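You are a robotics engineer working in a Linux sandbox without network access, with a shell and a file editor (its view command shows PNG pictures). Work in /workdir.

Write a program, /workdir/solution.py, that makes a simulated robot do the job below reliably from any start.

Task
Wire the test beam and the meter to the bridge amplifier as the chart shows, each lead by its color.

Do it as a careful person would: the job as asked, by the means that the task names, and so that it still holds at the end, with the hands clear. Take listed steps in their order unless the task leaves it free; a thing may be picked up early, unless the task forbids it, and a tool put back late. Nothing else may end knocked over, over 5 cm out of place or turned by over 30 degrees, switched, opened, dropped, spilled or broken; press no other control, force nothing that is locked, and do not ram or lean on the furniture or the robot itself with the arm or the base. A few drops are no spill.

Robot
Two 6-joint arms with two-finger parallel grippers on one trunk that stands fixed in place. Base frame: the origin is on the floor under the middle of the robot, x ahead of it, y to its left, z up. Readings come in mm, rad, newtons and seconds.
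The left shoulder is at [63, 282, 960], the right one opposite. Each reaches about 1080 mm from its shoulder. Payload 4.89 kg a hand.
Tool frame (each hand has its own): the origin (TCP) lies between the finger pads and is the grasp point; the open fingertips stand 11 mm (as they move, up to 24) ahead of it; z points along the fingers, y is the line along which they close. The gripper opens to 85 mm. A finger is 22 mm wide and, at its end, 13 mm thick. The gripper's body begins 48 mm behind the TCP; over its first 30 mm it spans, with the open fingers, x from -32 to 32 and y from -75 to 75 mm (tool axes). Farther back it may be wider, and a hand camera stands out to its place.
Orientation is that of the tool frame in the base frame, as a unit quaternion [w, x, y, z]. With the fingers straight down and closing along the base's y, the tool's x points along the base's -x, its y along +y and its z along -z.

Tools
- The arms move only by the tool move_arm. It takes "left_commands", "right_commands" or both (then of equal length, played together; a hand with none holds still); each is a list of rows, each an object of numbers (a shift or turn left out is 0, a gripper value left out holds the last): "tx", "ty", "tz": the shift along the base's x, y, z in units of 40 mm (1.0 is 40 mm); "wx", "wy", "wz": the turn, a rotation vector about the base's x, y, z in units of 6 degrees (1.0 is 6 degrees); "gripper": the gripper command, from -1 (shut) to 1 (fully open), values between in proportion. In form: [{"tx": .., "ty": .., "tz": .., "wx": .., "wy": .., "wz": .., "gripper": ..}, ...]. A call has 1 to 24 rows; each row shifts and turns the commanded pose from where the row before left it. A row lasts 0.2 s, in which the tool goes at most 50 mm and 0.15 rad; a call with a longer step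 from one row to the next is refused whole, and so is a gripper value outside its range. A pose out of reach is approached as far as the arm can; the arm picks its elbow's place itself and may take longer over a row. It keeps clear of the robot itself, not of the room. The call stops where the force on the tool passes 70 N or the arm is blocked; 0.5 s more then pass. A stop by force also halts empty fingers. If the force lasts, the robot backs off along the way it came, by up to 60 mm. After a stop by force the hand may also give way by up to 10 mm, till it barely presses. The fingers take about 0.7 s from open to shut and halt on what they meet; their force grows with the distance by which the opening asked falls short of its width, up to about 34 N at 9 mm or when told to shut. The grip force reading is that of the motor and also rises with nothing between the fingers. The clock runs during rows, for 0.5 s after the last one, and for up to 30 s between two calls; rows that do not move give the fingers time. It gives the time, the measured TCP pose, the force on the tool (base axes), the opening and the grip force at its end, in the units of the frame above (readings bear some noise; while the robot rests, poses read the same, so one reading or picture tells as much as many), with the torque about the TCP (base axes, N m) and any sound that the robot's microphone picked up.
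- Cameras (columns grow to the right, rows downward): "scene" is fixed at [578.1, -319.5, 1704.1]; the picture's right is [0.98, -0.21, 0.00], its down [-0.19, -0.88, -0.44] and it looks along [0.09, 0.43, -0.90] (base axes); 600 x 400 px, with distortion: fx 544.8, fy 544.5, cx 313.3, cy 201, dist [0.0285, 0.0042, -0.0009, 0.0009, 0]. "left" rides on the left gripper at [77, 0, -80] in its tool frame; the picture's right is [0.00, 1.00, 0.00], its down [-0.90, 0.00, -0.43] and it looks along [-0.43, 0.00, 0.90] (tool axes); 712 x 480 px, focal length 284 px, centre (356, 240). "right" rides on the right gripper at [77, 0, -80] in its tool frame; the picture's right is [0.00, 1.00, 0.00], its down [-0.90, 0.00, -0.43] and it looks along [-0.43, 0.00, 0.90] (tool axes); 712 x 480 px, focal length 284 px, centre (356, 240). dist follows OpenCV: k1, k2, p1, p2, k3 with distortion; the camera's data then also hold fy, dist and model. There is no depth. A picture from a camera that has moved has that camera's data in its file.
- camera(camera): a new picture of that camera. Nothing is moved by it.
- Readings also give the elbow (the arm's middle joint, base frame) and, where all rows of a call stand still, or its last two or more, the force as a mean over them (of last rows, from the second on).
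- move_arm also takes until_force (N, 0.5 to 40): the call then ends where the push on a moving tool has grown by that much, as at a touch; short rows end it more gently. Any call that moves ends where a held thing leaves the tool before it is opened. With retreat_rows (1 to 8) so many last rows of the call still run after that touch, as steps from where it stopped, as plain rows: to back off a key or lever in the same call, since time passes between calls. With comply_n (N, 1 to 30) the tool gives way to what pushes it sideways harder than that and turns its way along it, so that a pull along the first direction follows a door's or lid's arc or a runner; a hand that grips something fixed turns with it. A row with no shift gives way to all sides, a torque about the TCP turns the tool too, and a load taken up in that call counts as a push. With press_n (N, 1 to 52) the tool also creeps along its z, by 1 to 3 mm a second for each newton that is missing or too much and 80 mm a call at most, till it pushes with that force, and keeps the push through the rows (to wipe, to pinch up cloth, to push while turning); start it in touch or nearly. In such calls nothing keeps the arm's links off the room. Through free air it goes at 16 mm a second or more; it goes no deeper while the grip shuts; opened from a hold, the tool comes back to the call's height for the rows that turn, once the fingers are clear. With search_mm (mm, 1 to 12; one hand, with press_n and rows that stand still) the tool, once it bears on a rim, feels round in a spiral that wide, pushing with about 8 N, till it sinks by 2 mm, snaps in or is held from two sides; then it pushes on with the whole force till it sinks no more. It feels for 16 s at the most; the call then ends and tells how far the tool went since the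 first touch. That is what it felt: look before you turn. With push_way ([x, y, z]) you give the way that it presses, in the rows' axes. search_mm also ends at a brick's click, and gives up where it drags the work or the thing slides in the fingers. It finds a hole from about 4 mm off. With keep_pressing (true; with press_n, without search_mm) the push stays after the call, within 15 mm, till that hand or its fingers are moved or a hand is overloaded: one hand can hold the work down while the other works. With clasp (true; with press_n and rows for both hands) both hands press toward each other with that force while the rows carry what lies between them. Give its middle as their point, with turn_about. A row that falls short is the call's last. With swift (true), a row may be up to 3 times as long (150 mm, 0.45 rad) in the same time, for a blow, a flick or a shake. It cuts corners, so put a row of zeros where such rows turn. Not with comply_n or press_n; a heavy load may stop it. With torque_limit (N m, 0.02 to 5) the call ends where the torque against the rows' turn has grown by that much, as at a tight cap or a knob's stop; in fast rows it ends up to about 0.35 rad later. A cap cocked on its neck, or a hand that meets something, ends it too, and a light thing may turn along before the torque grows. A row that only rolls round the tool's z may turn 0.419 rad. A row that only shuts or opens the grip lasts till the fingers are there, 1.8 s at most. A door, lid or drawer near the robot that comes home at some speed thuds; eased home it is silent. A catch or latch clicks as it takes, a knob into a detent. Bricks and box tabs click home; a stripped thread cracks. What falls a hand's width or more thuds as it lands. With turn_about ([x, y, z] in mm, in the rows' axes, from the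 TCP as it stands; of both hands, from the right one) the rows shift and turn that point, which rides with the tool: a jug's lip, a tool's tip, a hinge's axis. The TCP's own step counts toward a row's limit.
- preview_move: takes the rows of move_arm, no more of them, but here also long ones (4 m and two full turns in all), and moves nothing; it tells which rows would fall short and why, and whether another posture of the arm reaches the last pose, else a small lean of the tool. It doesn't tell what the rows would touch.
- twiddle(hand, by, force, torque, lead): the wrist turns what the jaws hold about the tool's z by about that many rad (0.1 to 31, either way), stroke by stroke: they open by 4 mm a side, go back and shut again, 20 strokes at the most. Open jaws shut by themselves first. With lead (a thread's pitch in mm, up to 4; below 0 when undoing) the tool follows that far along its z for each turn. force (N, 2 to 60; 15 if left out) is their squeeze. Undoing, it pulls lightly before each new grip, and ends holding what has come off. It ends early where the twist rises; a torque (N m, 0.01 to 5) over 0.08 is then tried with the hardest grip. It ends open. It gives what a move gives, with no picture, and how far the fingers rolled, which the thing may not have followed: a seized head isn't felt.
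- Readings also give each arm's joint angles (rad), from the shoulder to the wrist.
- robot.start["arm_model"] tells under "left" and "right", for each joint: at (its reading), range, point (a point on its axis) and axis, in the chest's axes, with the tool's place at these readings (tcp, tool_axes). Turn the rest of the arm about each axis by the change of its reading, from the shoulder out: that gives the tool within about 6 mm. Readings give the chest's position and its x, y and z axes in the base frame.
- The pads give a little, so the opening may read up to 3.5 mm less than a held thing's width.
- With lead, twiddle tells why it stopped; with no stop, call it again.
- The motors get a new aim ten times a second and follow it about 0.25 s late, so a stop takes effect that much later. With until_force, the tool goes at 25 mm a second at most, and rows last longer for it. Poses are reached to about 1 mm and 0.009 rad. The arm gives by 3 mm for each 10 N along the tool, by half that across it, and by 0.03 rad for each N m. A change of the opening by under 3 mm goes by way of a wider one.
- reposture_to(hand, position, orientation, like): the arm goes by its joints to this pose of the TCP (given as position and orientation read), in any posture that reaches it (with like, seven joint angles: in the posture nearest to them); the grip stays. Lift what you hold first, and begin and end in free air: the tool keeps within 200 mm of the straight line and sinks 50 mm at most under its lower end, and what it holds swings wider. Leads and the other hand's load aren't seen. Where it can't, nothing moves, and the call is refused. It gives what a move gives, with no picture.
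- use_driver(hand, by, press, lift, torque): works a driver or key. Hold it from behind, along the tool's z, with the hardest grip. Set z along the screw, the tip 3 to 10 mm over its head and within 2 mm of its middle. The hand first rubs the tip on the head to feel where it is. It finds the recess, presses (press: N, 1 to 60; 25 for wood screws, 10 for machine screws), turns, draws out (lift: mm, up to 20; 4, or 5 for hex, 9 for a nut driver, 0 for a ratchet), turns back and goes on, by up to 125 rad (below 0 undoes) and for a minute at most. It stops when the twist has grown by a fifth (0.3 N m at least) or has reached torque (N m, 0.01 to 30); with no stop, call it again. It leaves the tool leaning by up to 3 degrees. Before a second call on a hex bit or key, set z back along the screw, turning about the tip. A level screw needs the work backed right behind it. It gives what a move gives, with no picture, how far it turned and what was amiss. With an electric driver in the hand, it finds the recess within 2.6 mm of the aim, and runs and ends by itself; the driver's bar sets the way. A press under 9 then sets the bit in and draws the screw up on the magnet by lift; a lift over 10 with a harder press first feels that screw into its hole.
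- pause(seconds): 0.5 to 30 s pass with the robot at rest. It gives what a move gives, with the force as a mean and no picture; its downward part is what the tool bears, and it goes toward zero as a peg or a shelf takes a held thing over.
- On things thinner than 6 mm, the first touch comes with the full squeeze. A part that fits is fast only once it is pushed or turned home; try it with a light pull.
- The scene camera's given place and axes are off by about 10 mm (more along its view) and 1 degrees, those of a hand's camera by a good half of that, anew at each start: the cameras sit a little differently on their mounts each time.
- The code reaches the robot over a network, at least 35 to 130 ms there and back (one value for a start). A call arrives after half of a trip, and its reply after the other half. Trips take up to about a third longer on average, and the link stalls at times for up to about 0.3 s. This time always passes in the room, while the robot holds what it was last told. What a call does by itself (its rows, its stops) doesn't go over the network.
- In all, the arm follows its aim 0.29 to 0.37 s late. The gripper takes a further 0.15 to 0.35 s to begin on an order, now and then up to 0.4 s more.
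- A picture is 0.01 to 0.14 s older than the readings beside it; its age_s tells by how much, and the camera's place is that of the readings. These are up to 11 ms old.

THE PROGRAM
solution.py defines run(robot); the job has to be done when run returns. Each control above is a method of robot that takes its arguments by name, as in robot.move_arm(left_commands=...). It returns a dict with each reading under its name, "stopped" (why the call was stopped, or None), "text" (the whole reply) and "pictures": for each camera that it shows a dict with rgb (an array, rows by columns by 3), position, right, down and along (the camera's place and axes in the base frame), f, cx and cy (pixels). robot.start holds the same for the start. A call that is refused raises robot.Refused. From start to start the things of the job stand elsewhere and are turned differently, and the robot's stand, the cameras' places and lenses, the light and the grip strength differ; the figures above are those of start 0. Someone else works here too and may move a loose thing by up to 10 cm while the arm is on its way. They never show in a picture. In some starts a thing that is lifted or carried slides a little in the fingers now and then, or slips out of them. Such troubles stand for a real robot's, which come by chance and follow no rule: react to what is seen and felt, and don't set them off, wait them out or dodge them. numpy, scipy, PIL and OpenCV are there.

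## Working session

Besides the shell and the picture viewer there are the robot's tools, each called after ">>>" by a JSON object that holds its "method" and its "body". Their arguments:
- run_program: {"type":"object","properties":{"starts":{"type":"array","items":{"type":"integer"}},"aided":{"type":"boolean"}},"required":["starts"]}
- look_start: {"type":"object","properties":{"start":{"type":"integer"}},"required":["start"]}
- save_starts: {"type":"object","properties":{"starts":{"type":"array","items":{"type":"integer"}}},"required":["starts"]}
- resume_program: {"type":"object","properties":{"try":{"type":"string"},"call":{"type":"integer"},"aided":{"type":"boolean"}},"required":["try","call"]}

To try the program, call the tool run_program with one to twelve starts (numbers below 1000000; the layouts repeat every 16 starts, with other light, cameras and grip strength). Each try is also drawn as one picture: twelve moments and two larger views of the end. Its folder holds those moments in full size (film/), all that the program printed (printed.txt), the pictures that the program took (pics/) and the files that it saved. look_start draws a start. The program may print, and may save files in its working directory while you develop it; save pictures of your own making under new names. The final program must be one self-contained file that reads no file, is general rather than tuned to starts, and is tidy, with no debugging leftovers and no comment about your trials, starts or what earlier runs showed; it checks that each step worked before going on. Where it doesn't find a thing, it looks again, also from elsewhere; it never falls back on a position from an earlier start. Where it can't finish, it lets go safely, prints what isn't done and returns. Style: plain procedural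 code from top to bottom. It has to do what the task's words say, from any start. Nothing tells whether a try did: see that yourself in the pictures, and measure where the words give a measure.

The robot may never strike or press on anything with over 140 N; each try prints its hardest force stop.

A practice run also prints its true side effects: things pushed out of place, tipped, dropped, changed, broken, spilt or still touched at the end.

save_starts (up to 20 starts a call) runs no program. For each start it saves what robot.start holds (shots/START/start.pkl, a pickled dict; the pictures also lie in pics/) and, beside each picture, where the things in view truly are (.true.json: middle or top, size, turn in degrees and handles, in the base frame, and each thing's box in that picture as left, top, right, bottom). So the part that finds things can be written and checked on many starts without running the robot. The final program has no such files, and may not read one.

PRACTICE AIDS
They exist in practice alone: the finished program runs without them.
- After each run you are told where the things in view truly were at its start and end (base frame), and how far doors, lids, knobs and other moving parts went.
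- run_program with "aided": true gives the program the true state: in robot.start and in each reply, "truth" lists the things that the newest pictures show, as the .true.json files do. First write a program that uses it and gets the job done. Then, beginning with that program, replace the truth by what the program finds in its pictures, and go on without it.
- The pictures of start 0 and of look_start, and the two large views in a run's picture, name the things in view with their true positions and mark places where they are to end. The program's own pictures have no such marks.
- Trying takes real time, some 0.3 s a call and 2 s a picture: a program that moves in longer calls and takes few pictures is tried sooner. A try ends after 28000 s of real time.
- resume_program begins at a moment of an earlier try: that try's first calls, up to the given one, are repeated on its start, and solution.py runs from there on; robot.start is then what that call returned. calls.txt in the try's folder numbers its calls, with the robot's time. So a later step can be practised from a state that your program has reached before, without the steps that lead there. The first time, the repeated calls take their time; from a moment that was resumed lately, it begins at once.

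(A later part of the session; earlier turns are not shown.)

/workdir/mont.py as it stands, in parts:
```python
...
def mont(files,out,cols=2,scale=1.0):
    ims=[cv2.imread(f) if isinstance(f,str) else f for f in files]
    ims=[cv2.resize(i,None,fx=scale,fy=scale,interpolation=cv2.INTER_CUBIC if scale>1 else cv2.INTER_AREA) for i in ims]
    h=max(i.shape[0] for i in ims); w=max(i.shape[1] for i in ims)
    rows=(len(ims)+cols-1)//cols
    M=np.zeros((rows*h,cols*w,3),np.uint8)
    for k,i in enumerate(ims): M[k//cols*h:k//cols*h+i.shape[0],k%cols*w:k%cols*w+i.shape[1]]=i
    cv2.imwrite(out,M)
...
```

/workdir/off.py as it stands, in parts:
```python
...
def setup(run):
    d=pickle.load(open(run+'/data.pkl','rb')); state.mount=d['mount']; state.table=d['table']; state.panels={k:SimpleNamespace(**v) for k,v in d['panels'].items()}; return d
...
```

View /workdir/v/a.png

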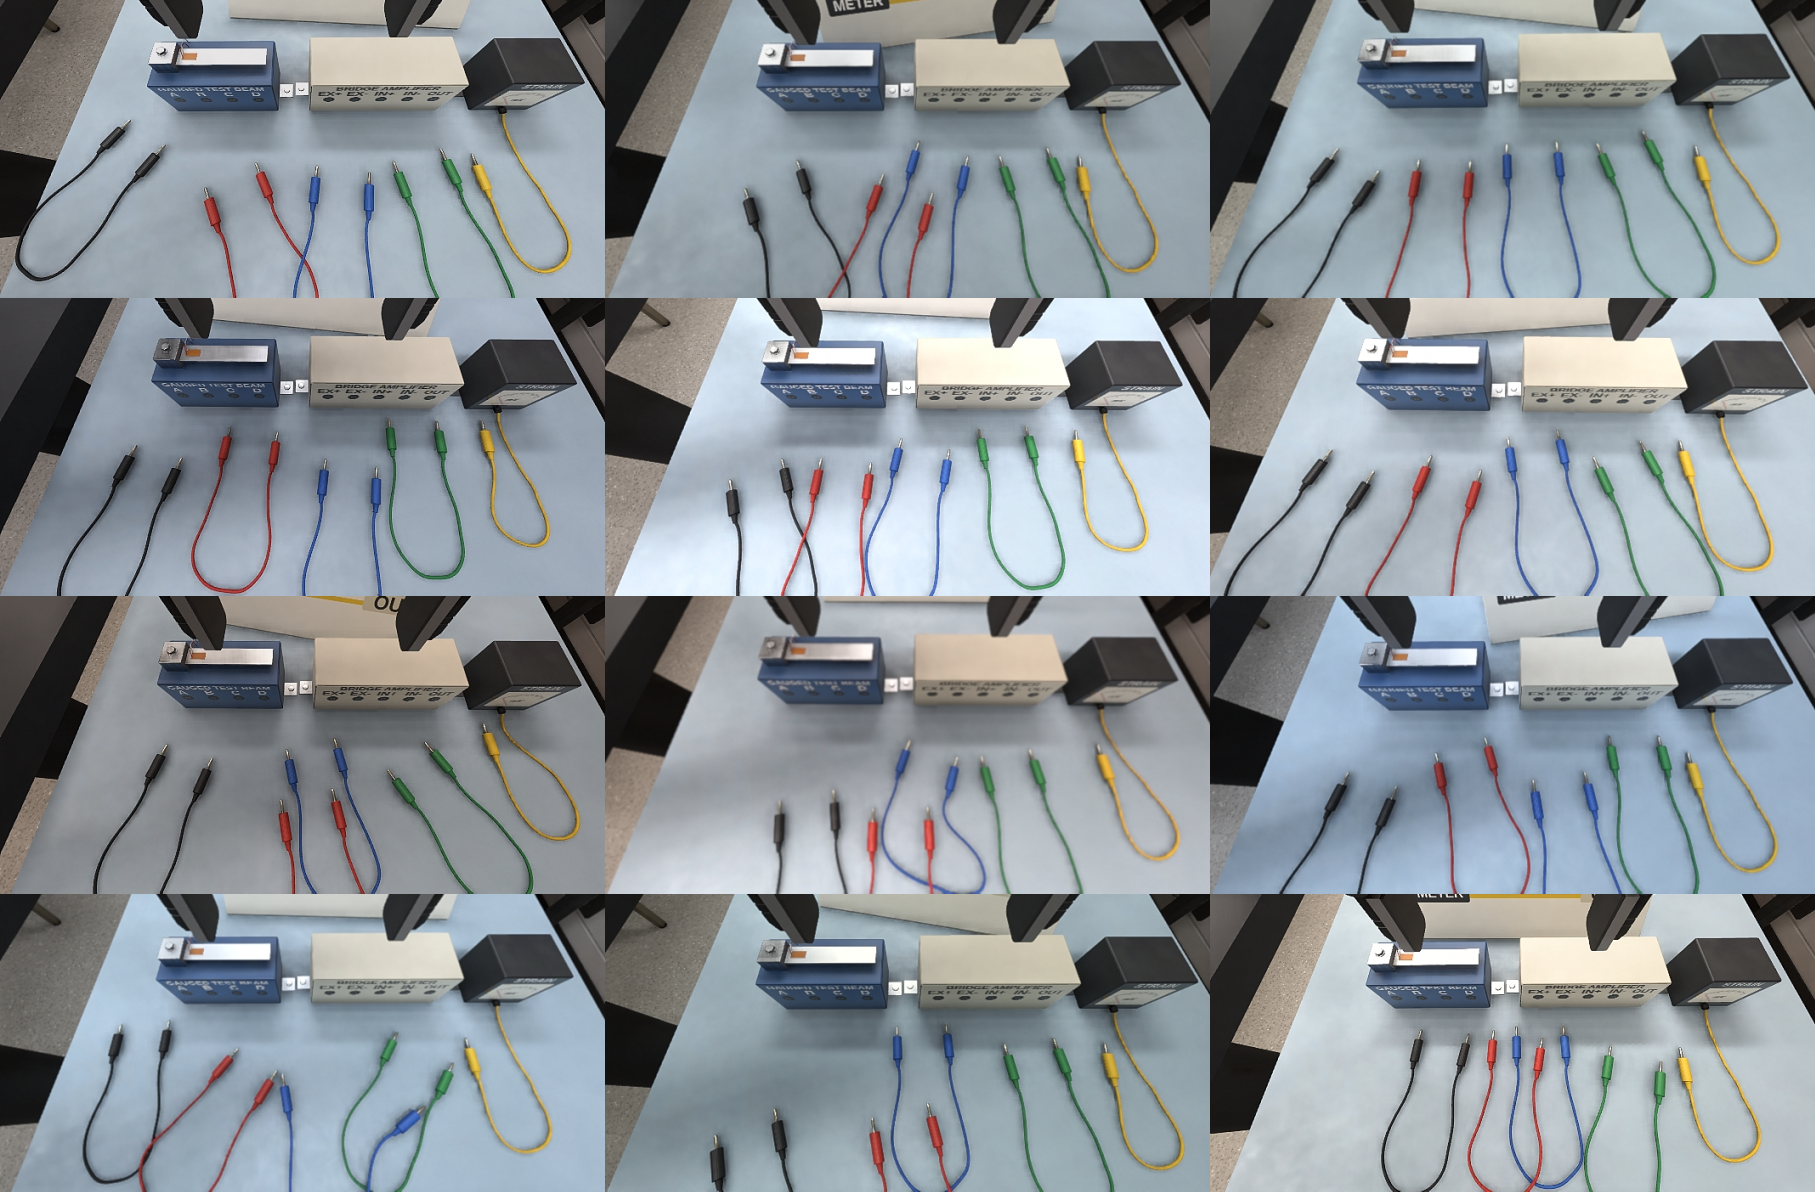

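View /workdir/v/b.png

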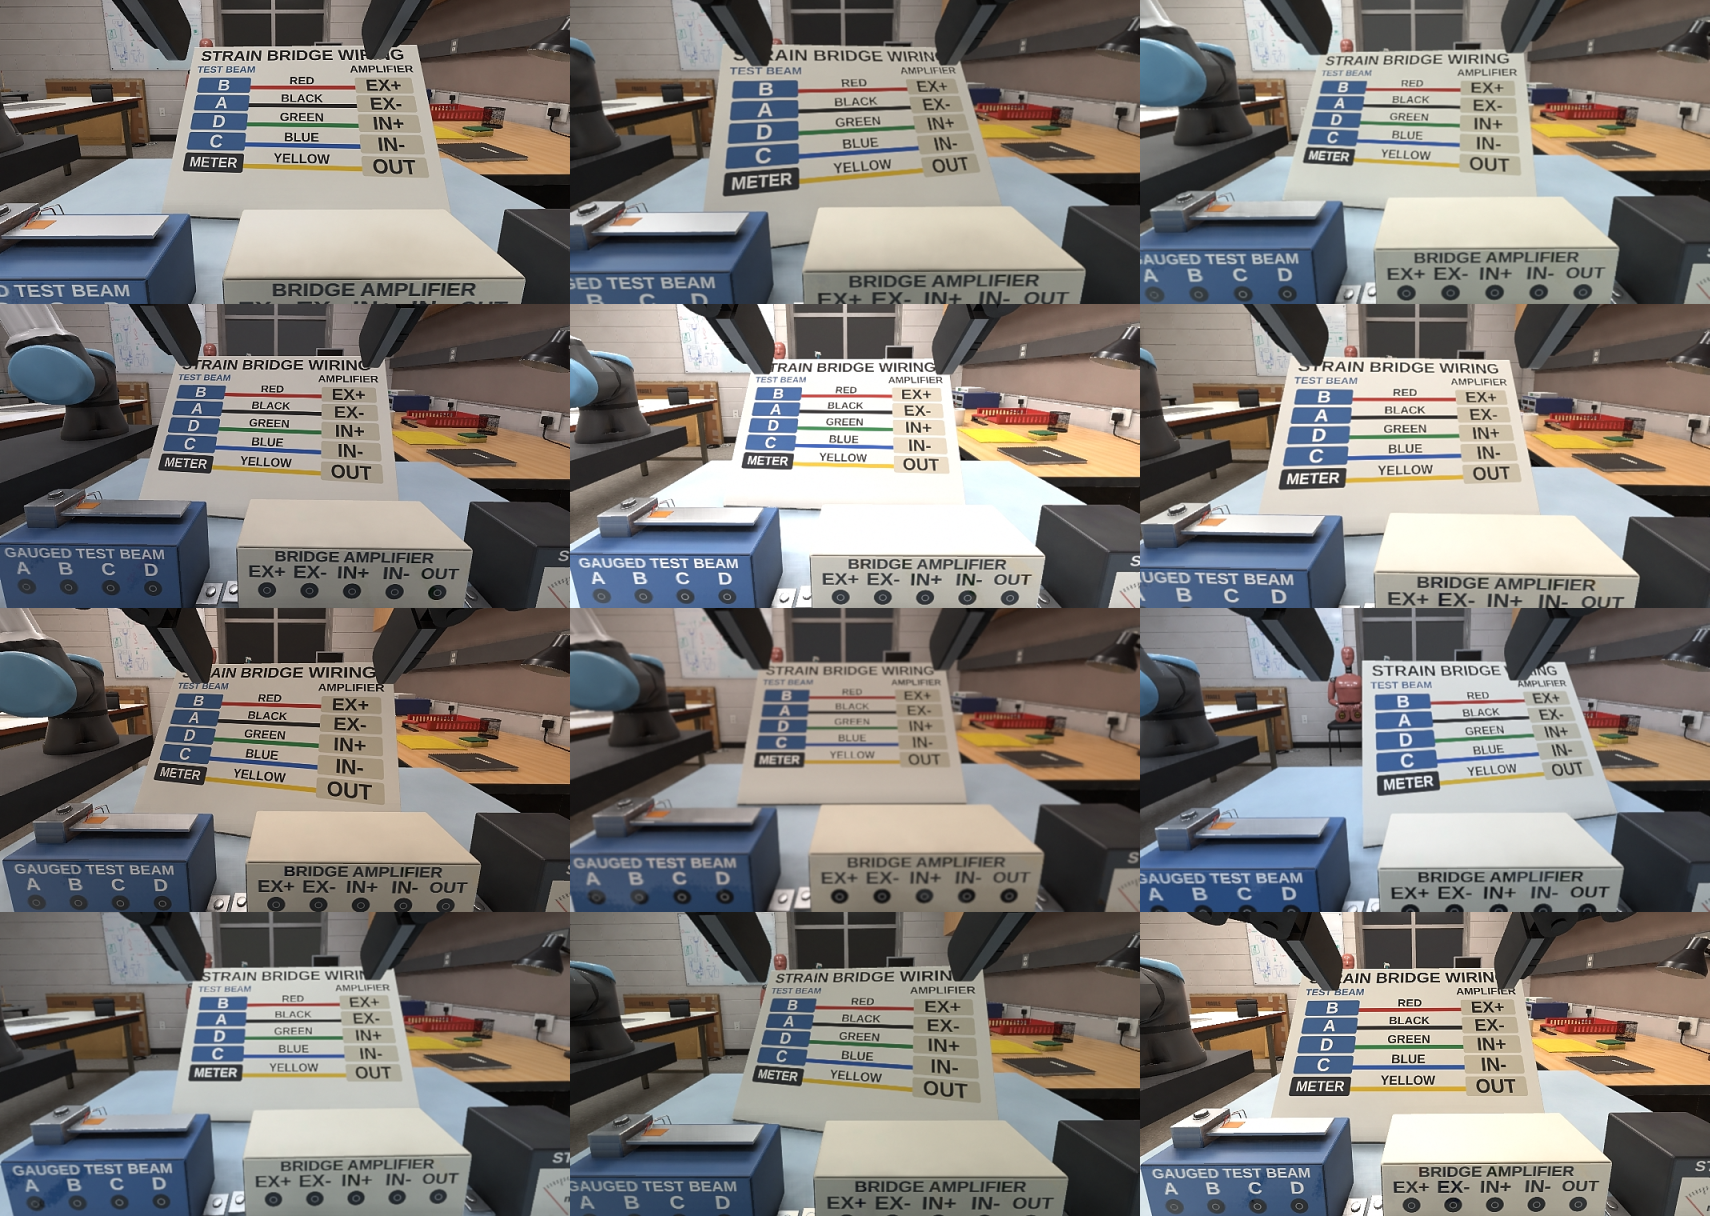

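```bash
cd /workdir && ls && cat src/10_base.py src/20_motion.py src/30_camera.py
```

```text
__pycache__
build.py
core.py
dev_collect.py
devlib.py
m1.py
mont.py
off.py
pics
runs
shots
sm.py
solution.py
src
start0
t1.py
t2.py
t3.py
v
"""Wire the test beam and the meter to the bridge amplifier as the chart shows.

The right hand does the work and all the looking. It finds the sockets and calibrates its
camera on them, reads the chart, and then picks each plug off the table and pushes it home.
Lengths are in mm, forces in N; angles are in degrees unless they are rotation vectors.
"""
from types import SimpleNamespace

import cv2
import numpy as np
from scipy.optimize import least_squares, linear_sum_assignment
from scipy.spatial.transform import Rotation

UP = np.array([0.0, 0.0, 1.0])

# The equipment.
BENCH_HEIGHT = 740.0  # a first guess only: the real height is measured
SOCKET_HEIGHT = 45.0
SOCKET_PITCH = 36.0
SOCKET_COUNT = {"beam": 4, "amplifier": 5}
BOX_HEIGHT = 110.0
PIN, BARREL, RADIUS = 16.0, 32.0, 6.5
COLORS = ["red", "green", "blue", "yellow", "black"]

# The hand, in its tool frame.
FINGER_TIP, FINGER_HALF_WIDTH, FINGER_THICKNESS = 24.3, 11.0, 13.0
CAMERA_PLACE = np.array([77.0, 0.0, -80.0])
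CLEAR_SIGHT = np.array([-0.34, 0.0, 0.94])  # a line of sight that passes the fingers

state = SimpleNamespace()


# ---------------------------------------------------------------- geometry

def unit(vector):
    return vector / np.linalg.norm(vector)


def heading(azimuth):
    """The level unit vector with this azimuth."""
    return np.array([np.cos(np.radians(azimuth)), np.sin(np.radians(azimuth)), 0.0])


def azimuth_of(vector):
    return np.degrees(np.arctan2(vector[1], vector[0]))


def wrap(angle):
    return (angle + 180.0) % 360.0 - 180.0


def turn(vector):
    return Rotation.from_rotvec(vector).as_matrix()


def turn_between(start, end):
    return Rotation.from_matrix(end @ start.T).as_rotvec()


def hand_axes(azimuth, tilt, roll=0.0):
    """Fingers down and tilted toward the azimuth, camera behind them; rolled about the azimuth."""
    ahead, angle = heading(azimuth), np.radians(tilt)
    z = np.sin(angle) * ahead - np.cos(angle) * UP
    x = -np.cos(angle) * ahead - np.sin(angle) * UP
    return turn(ahead * np.radians(roll)) @ np.column_stack([x, np.cross(z, x), z])


# ---------------------------------------------------------------- motion

def reading(name):
    return state.reply["right_" + name]


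def measured_pose(hand="right"):
    w, x, y, z = state.reply[hand + "_orientation"]
    return (np.array(state.reply[hand + "_position"], float),
            Rotation.from_quat([x, y, z, w]).as_matrix())


def spare_reach(position, axes):
    """How much farther the right arm's upper arm and forearm could stretch at this pose."""
    joints = np.array(state.robot.start["arm_model"]["right"]["point"], float)
    pitch_axis = np.array(state.robot.start["arm_model"]["right"]["axis"][1], float)
    tcp = np.array(state.robot.start["arm_model"]["right"]["tcp"], float)
    links = [joints[3] - joints[1], joints[4] - joints[3]]
    length = sum(np.linalg.norm(np.cross(link, pitch_axis)) for link in links)
    side_step = (joints[5] - joints[0]) @ pitch_axis
    wrist_link = np.linalg.norm(np.cross(joints[6] - joints[5], unit(tcp - joints[6])))
    tool_length = abs((tcp - joints[5]) @ unit(tcp - joints[6]))
    shoulder = np.array(state.robot.start["chest position"]) + joints[0]
    wrist = position - axes[:, 2] * tool_length - shoulder
    swing = azimuth_of(wrist) - np.degrees(np.arcsin(side_step / np.hypot(*wrist[:2])))
    across = heading(swing + 90.0)
    elbow_end = wrist - across * side_step - unit(np.cross(axes[:, 2], across)) * wrist_link
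    return length - np.linalg.norm(elbow_end)


def make_rows(shift, spin, step, opening=None):
    count = max(1, int(np.ceil(max(np.linalg.norm(shift) / step, np.linalg.norm(spin) / 0.13))))
    values = np.r_[shift / 40.0, np.degrees(spin) / 6.0] / count
    row = dict(zip(("tx", "ty", "tz", "wx", "wy", "wz"), map(float, values)))
    if opening is not None:
        row["gripper"] = opening / 42.5 - 1.0
    return [row] * count


def play(rows, **options):
    """Play rows with the right hand; tells whether they all ran."""
    state.heard = ""
    for first in range(0, len(rows), 24):
        state.reply = state.robot.move_arm(right_commands=rows[first:first + 24], **options)
        state.heard += str(state.reply.get("heard", ""))
        if state.reply["stopped"]:
            return False
    return True


def move(position, axes=None, step=40.0, opening=None, **options):
    """Go in a straight line and come to rest; tells whether the hand went all the way.

    The arm scatters by a millimetre about its commanded pose, so that pose is tracked as the
    mean of the readings since the last stop, and moves are reckoned from it.
    """
    start, start_axes = state.aim
    axes = start_axes if axes is None else axes
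    rows = make_rows(position - start, turn_between(start_axes, axes), step, opening)
    arrived = play(rows + [{}], **options)
    place, place_axes = measured_pose()
    loaded = np.linalg.norm(reading("wrist_force")) > 3.0
    if not arrived or (not loaded and np.linalg.norm(place - position) > 3.0):
        state.aim, state.aim_count = (place, place_axes), 1
    elif loaded:
        state.aim = (position, axes)
    else:
        state.aim_count += 1
        share = 1.0 / min(state.aim_count, 8)
        state.aim = (position + share * (place - position),
                     turn(share * turn_between(axes, place_axes)) @ axes)
    return arrived


def shift(offset, **options):
    return move(state.aim[0] + offset, **options)


def set_fingers(opening):
    play([{"gripper": opening / 42.5 - 1.0}])
    return reading("finger_gap")


def park_left_hand():
    """Lift the left hand and draw it back to its own side, clear of the work and the chart."""
    for goal in (None, np.array([430.0, 430.0, 1180.0])):
        place = measured_pose("left")[0]
        goal = np.array([place[0], place[1], 1180.0]) if goal is None else goal
        rows = make_rows(goal - place, np.zeros(3), 45.0)
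        state.reply = state.robot.move_arm(left_commands=rows)


# ---------------------------------------------------------------- pictures

def make_view(picture, hand):
    given_axes = np.column_stack([picture["right"], picture["down"], picture["along"]])
    return SimpleNamespace(rgb=picture["rgb"].astype(np.float32), hand=hand,
                           given_place=np.array(picture["position"], float),
                           given_axes=Rotation.from_matrix(given_axes).as_matrix(),
                           focal=picture["f"], centre=np.array([picture["cx"], picture["cy"]]))


def look():
    play([{}])
    return make_view(state.robot.camera(camera="right")["pictures"]["right"], measured_pose())


def camera_pose(view, mount=None):
    """The camera's true place and axes: the given ones, put right by the calibrated mount."""
    mount = state.mount if mount is None else mount
    return view.given_place + view.given_axes @ mount[:3], view.given_axes @ turn(mount[3:])


def project(view, points, mount=None):
    place, axes = camera_pose(view, mount)
    local = (points - place) @ axes
    return local[..., :2] / np.maximum(local[..., 2:], 1.0) * view.focal + view.centre


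def back_project(view, pixels, height):
    """The points at this height that show at these pixels."""
    place, axes = camera_pose(view)
    flat = (np.asarray(pixels) - view.centre) / view.focal
    rays = np.concatenate([flat, np.ones_like(flat[..., :1])], -1) @ axes.T
    return place + rays * (height - place[2]) / rays[..., 2:]


def sample(image, pixels, outside=np.nan):
    """The image's values at an array of pixels that has one or two dimensions."""
    grid = np.asarray(pixels, np.float32).reshape(-1, pixels.shape[-2], 2)
    values = cv2.remap(image, grid, None, cv2.INTER_LINEAR, borderMode=cv2.BORDER_CONSTANT,
                       borderValue=(outside,) * 4)
    return values.reshape(pixels.shape[:-1] + image.shape[2:])


def plane_points(origin, across, down, columns, rows):
    """A grid of points in a plane, to draw a true-to-scale picture of it."""
    return origin + rows[:, None, None] * down + columns[None, :, None] * across


def blur(image, sigma):
    return cv2.GaussianBlur(image.astype(np.float32), (0, 0), sigma)


def peaks(score, size, least):
    """Rows and columns of the local maxima, the highest first."""
    rows, columns = np.nonzero((score >= cv2.dilate(score, np.ones((size, size)))) & (score > least))
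    order = np.argsort(-score[rows, columns])
    return rows[order], columns[order]
```

```bash
cd /workdir && cat src/40_sockets.py src/45_survey.py build.py dev_collect.py off.py mont.py
```

```text
# ---------------------------------------------------------------- sockets

def socket_places(panel):
    """A panel's sockets, from left to right as one faces it."""
    steps = (np.arange(panel.count) - (panel.count - 1) / 2) * SOCKET_PITCH
    return panel.middle + steps[:, None] * heading(panel.azimuth - 90.0)


def spot_panels(view):
    """Rough panels: even rows of dark discs, four on blue and five on a pale ground."""
    place, axes = camera_pose(view)
    ahead = heading(azimuth_of(axes[:, 2]))
    across, height = np.cross(ahead, UP), BENCH_HEIGHT + SOCKET_HEIGHT
    grid = plane_points(np.r_[place[:2], height], across, ahead,
                        np.arange(-480, 480, 1.5), np.arange(150, 750, 2.0))
    light = np.log(blur(view.rgb.max(2), 0.5) + 5)
    spokes = [np.cos(a) * across + np.sin(a) * UP for a in np.radians(np.arange(0, 360, 30))]
    inner = np.array([sample(light, project(view, grid + 5.0 * spoke)) for spoke in spokes])
    outer = np.array([sample(light, project(view, grid + 10.5 * spoke)) for spoke in spokes])
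    score = np.nan_to_num(outer.mean(0) - inner.mean(0) - 1.5 * outer.std(0) - inner.std(0), nan=-1)
    rows, columns = (index[:80] for index in peaks(score, 9, 0.03))
    spots, scores = grid[rows, columns], score[rows, columns]
    ground = np.log(sample(view.rgb + 5, project(view, spots - 14.0 * UP), 5.0))
    is_blue = ground[:, 2] - ground[:, 0] > 0.45
    panels = {}
    for name, count in SOCKET_COUNT.items():
        own = is_blue == (name == "beam")
        points, weights, best = spots[own], scores[own], 0.0
        for first in points:
            for last in points:
                scale = SOCKET_PITCH * (count - 1) / max(np.linalg.norm(last - first), 1.0)
                if not 0.8 < scale < 1.25 or unit(last - first) @ across < 0.7:
                    continue
                misses = np.linalg.norm(np.linspace(first, last, count)[:, None] - points, axis=2)
                total = weights[misses.argmin(1)].sum()
                if misses.min(1).max() < 4.5 and total > best:
                    best = total
                    panels[name] = SimpleNamespace(
                        count=count, middle=place + ((first + last) / 2 - place) * scale,
                        azimuth=azimuth_of(last - first) + 90.0)
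    return panels


def find_socket(view, guess, azimuth, leeway):
    """The pixel of the socket within this leeway of the guess, or None."""
    step, across = 0.25, heading(azimuth - 90.0)
    ticks = np.arange(-10.0, 10.1, step)
    radius = np.hypot(*np.meshgrid(ticks, ticks))
    model = blur((radius > 7.5) + 0.7 * ((radius > 2.3) & (radius < 3.1)), 0.7 / step)
    ticks = np.arange(-10.0 - leeway, 10.1 + leeway, step)
    patch = sample(view.rgb.max(2), project(view, plane_points(guess, across, UP, ticks, ticks)))
    if np.isnan(patch).any():
        return None
    match = cv2.matchTemplate(patch, model, cv2.TM_CCOEFF_NORMED)
    _, quality, _, (column, row) = cv2.minMaxLoc(match)
    if quality < 0.8 or not (0 < row < len(match) - 1 and 0 < column < len(match) - 1):
        return None
    offset = []
    for index, (low, top, high) in ((column, match[row, column - 1:column + 2]),
                                    (row, match[row - 1:row + 2, column])):
        offset.append((index + 0.5 * (low - high) / (low - 2 * top + high)) * step - leeway)
    return project(view, guess + offset[0] * across + offset[1] * UP)


def sight_sockets(view, leeway):
    """(view, panel name, index, pixel) of each socket that shows plainly."""
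    sightings, place = [], camera_pose(view)[0]
    for name, panel in state.panels.items():
        for index, socket in enumerate(socket_places(panel)):
            if unit(socket - place) @ heading(panel.azimuth) > 0.5:
                pixel = find_socket(view, socket, panel.azimuth, leeway)
                if pixel is not None:
                    sightings.append((view, name, index, pixel))
    return sightings


def calibrate(sightings):
    """Fit the camera's mount and both panels to the sightings; gives each sighting's miss."""
    def unpack(values):
        return {name: SimpleNamespace(count=SOCKET_COUNT[name], middle=own[:3], azimuth=own[3])
                for name, own in zip(SOCKET_COUNT, values[6:].reshape(2, 4))}

    def misses(values):
        sockets = {name: socket_places(panel) for name, panel in unpack(values).items()}
        errors = [project(view, sockets[name][index], values[:6]) - pixel
                  for view, name, index, pixel in sightings]
        return np.r_[np.ravel(errors), values[:3] / 20.0, values[3:6] / 0.04,
                     (values - first)[6:] / 200.0]

    first = np.concatenate([state.mount] + [np.r_[state.panels[name].middle, state.panels[name].azimuth]
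                                            for name in SOCKET_COUNT])
    fit = least_squares(misses, first, loss="soft_l1", f_scale=0.3, x_scale="jac")
    state.mount, state.panels = fit.x[:6], unpack(fit.x)
    state.table = np.mean([panel.middle[2] for panel in state.panels.values()]) - SOCKET_HEIGHT
    return np.linalg.norm(fit.fun[:2 * len(sightings)].reshape(-1, 2), axis=1)


def aim_camera(target, azimuth, tilt, distance, roll=0.0):
    """The hand's pose that shows the target at this distance, clear of the fingers."""
    axes = hand_axes(azimuth, tilt, roll)
    return target - axes @ (CAMERA_PLACE + distance * CLEAR_SIGHT), axes


def survey():
    """Find both panels, then calibrate the camera on their sockets from several sides."""
    state.mount, state.panels = np.zeros(6), {}
    for x, y, z in ((620, -210, 1010), (620, -130, 960), (500, -260, 960), (740, -260, 960),
                    (620, -340, 1010), (620, -40, 1060)):
        move(np.array([x, y, z], float), hand_axes(90, 30), opening=85.0)
        view = look()
        state.panels.update(spot_panels(view))
        if len(state.panels) == 2:
            break
    else:
        return False
    beam, amplifier = state.panels["beam"], state.panels["amplifier"]
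    between = (socket_places(beam)[-1] + socket_places(amplifier)[0]) / 2
    views, sightings = [], []
    for target, slew, tilt, distance, roll in (
            (between, 0, 45, 260, 0), (amplifier.middle, -35, 40, 190, 0),
            (amplifier.middle, 0, 55, 170, 25), (amplifier.middle, 30, 35, 190, 0),
            (beam.middle, 35, 40, 190, 0), (beam.middle, 0, 55, 170, -25),
            (beam.middle, -30, 35, 190, 0), (between - 60 * heading(beam.azimuth), 0, 15, 190, 0)):
        move(*aim_camera(target, beam.azimuth + slew, tilt, distance, roll))
        views.append(look())
        sightings += sight_sockets(views[-1], 10.0)
        if sightings:
            calibrate(sightings)
    sightings = [each for view in views for each in sight_sockets(view, 3.0)]
    misses = calibrate(sightings)
    print(f"{len(sightings)} sockets sighted, median miss {np.median(misses):.2f} px")
    return len(sightings) >= 20 and np.median(misses) < 0.6

import glob,sys
parts=sorted(glob.glob('/workdir/src/[0-9]*.py'))
txt=''.join(open(p).read() for p in parts).rstrip('\n')+'\n'
open('/workdir/core.py','w').write(txt)
if len(sys.argv)>1:
    open('/workdir/solution.py','w').write(txt+(open(sys.argv[1]).read() if sys.argv[1]!='final' else ''))

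import pickle,time
def run(robot):
    state.robot, state.reply = robot, robot.start
    state.aim, state.aim_count = measured_pose(), 4
    park_left_hand()
    ok=survey()
    print(ok,state.mount[:3].round(2),np.degrees(state.mount[3:]).round(2),[(p.middle.round(1),round(float(p.azimuth),1)) for p in state.panels.values()])
    if not ok: return
    beam, amp = state.panels["beam"], state.panels["amplifier"]
    C=(beam.middle+amp.middle)/2; u=heading(beam.azimuth); data=[]
    def snap(tag):
        play([{}]); r=robot.camera(camera='right'); data.append(dict(tag=tag,pic=r['pictures']['right'],truth=r['truth'],hand=measured_pose(),gap=reading('finger_gap'))); return r
    move(C-50*u+UP*200+[50,0,0],hand_axes(beam.azimuth,55)); snap('chart')
    move(C-60*u+UP*230,hand_axes(beam.azimuth,0)); r=snap('over')
    move(C-70*u+UP*130+[110,0,0],hand_axes(beam.azimuth,0)); snap('over')
    move(C-70*u+UP*130-[130,0,0],hand_axes(beam.azimuth,0)); snap('over')
    move(C-130*u+UP*100,hand_axes(beam.azimuth,0),opening=0); set_fingers(0); snap('shut')
    pl=[t for t in r['truth'] if 'plug' in t['name']]
    rng=np.random.default_rng(int(C[0]*100))
    for col in ['black',str(rng.choice(['red','blue'])),str(rng.choice(['green','yellow','red','blue']))]:
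        c=[t for t in pl if col in t['name']]
        if not c: continue
        t=c[rng.integers(len(c))]; az=90+((t['yaw']+90)%180-90)
        p=np.array(t['centre'])-heading(az)*16+UP*85
        if spare_reach(p,hand_axes(az,15))<10: continue
        move(p,hand_axes(az,15),opening=45); snap('hover '+col)
    pickle.dump(dict(data=data,mount=state.mount,panels={k:vars(v) for k,v in state.panels.items()},table=state.table),open('data.pkl','wb'))
import glob,json,cv2,pickle,numpy as np
import core
from core import *
def load(path):
    p=json.load(open(path[:-4]+'.json')); p['rgb']=cv2.imread(path)[...,::-1].copy(); return make_view(p,None)
def views(run): return [load(f) for f in sorted(glob.glob(run+'/pics/*_right.png'))[1:]]
def setup(run):
    d=pickle.load(open(run+'/data.pkl','rb')); state.mount=d['mount']; state.table=d['table']; state.panels={k:SimpleNamespace(**v) for k,v in d['panels'].items()}; return d
def save(name,rgb,scale=1,g=.7):
    im=(255*(np.clip(np.nan_to_num(rgb),0,255)/255.)**g).astype(np.uint8)
    if im.ndim==3: im=im[...,::-1]
    cv2.imwrite('v/'+name+'.png',cv2.resize(im,None,fx=scale,fy=scale,interpolation=cv2.INTER_CUBIC))
import sys,cv2,numpy as np
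def mont(files,out,cols=2,scale=1.0):
    ims=[cv2.imread(f) if isinstance(f,str) else f for f in files]
    ims=[cv2.resize(i,None,fx=scale,fy=scale,interpolation=cv2.INTER_CUBIC if scale>1 else cv2.INTER_AREA) for i in ims]
    h=max(i.shape[0] for i in ims); w=max(i.shape[1] for i in ims)
    rows=(len(ims)+cols-1)//cols
    M=np.zeros((rows*h,cols*w,3),np.uint8)
    for k,i in enumerate(ims): M[k//cols*h:k//cols*h+i.shape[0],k%cols*w:k%cols*w+i.shape[1]]=i
    cv2.imwrite(out,M)
if __name__=='__main__':
    mont(sys.argv[4:],sys.argv[1],int(sys.argv[2]),float(sys.argv[3]))
```

```bash
cd /workdir && ls runs runs/008_start18 runs/008_start18/pics && python3 -c "
from off import *
d=setup('runs/008_start18')
for e in d['data']:
    print(e['tag'], e['gap'], e['hand'][0])
for t in d['data'][1]['truth']: print(t)
ims=[]
for e in d['data']:
    ims.append(e['pic']['rgb'][...,::-1].copy())
from mont import mont
mont(ims,'v/m.png',3,0.8)
"
```

```text
runs:
002_start0
003_start0
004_start0
005_start0
006_start0
007_start16
007_start17
008_start18
008_start19
008_start20
008_start21
008_start22
008_start23
008_start24
008_start25
008_start26
008_start27
008_start28
008_start30

runs/008_start18:
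calls.txt
data.pkl
film
film.png
pics
printed.txt
solution.py

runs/008_start18/pics:
000_left.json
000_left.png
000_right.json
000_right.png
000_scene.json
000_scene.png
006_right.json
006_right.png
009_right.json
009_right.png
013_right.json
013_right.png
017_right.json
017_right.png
020_right.json
020_right.png
024_right.json
024_right.png
028_right.json
028_right.png
032_right.json
032_right.png
035_right.json
035_right.png
039_right.json
039_right.png
042_right.json
042_right.png
046_right.json
046_right.png
049_right.json
049_right.png
054_right.json
054_right.png
058_right.json
058_right.png
061_right.json
061_right.png
065_right.json
065_right.png
chart 85.0 [597.8 -44.9 984. ]
over 85.0 [ 546.9  -55.  1014.3]
over 85.0 [657.6 -65.2 913.5]
over 85.0 [418.4 -66.1 913.7]
shut 0.1 [ 546.2 -125.7  883. ]
hover black 44.8 [ 351.4 -123.8  831.9]
hover red 44.8 [ 492.1 -116.2  830.2]
hover red 44.8 [ 492.1 -116.2  830.2]
{'name': 'red lead', 'centre': [453.0, -209.0, 743.0], 'corners': [[419.0, -129.0, 746.0], [414.0, -253.0, 742.0], [481.0, -261.0, 742.0], [491.0, -132.0, 746.0]], 'top_z': 746.0}
{'name': 'red plug', 'centre': [420.0, -97.0, 746.0], 'size': [13.0, 13.0, 48.0], 'yaw': -2.0, 'tilt': 90, 'foot_top_z': [740.0, 753.0]}
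{'name': 'red plug', 'centre': [492.0, -100.0, 746.0], 'size': [13.0, 13.0, 48.0], 'yaw': -2.0, 'tilt': 90, 'foot_top_z': [740.0, 753.0]}
{'name': 'black lead', 'centre': [278.0, -194.0, 743.0], 'corners': [[280.0, -107.0, 746.0], [232.0, -226.0, 742.0], [284.0, -254.0, 742.0], [344.0, -138.0, 746.0]], 'top_z': 746.0}
{'name': 'black plug', 'centre': [293.0, -79.0, 746.0], 'size': [13.0, 13.0, 48.0], 'yaw': -25.0, 'tilt': 90, 'foot_top_z': [740.0, 753.0]}
{'name': 'black plug', 'centre': [358.0, -109.0, 746.0], 'size': [13.0, 13.0, 48.0], 'yaw': -25.0, 'tilt': 90, 'foot_top_z': [740.0, 753.0]}
{'name': 'green lead', 'centre': [740.0, -174.0, 743.0], 'corners': [[755.0, -89.0, 746.0], [686.0, -107.0, 746.0], [729.0, -231.0, 742.0], [783.0, -216.0, 742.0]], 'top_z': 746.0}
{'name': 'green plug', 'centre': [678.0, -76.0, 746.0], 'size': [13.0, 13.0, 48.0], 'yaw': 15.0, 'tilt': 90, 'foot_top_z': [740.0, 753.0]}
{'name': 'green plug', 'centre': [747.0, -58.0, 746.0], 'size': [13.0, 13.0, 48.0], 'yaw': 15.0, 'tilt': 90, 'foot_top_z': [740.0, 753.0]}
{'name': 'blue lead', 'centre': [582.0, -186.0, 743.0], 'corners': [[615.0, -106.0, 746.0], [544.0, -108.0, 746.0], [557.0, -238.0, 742.0], [620.0, -230.0, 742.0]], 'top_z': 746.0}
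{'name': 'blue plug', 'centre': [543.0, -76.0, 746.0], 'size': [13.0, 13.0, 48.0], 'yaw': 2.0, 'tilt': 90, 'foot_top_z': [740.0, 753.0]}
{'name': 'blue plug', 'centre': [614.0, -74.0, 746.0], 'size': [13.0, 13.0, 48.0], 'yaw': 2.0, 'tilt': 90, 'foot_top_z': [740.0, 753.0]}
{'name': 'yellow lead', 'centre': [848.0, -126.0, 743.0], 'corners': [[850.0, -4.0, 750.0], [850.0, -4.0, 750.0], [823.0, -193.0, 742.0], [875.0, -180.0, 742.0]], 'top_z': 750.0}
{'name': 'yellow plug', 'centre': [810.0, -82.0, 746.0], 'size': [13.0, 13.0, 48.0], 'yaw': -2.0, 'tilt': 90, 'foot_top_z': [740.0, 753.0]}
{'name': 'wiring chart', 'centre': [576.0, 274.0, 873.0], 'size': [420.0, 193.0, 265.0], 'yaw': -8.0, 'tilt': 0, 'foot_top_z': [740.0, 1005.0]}
```

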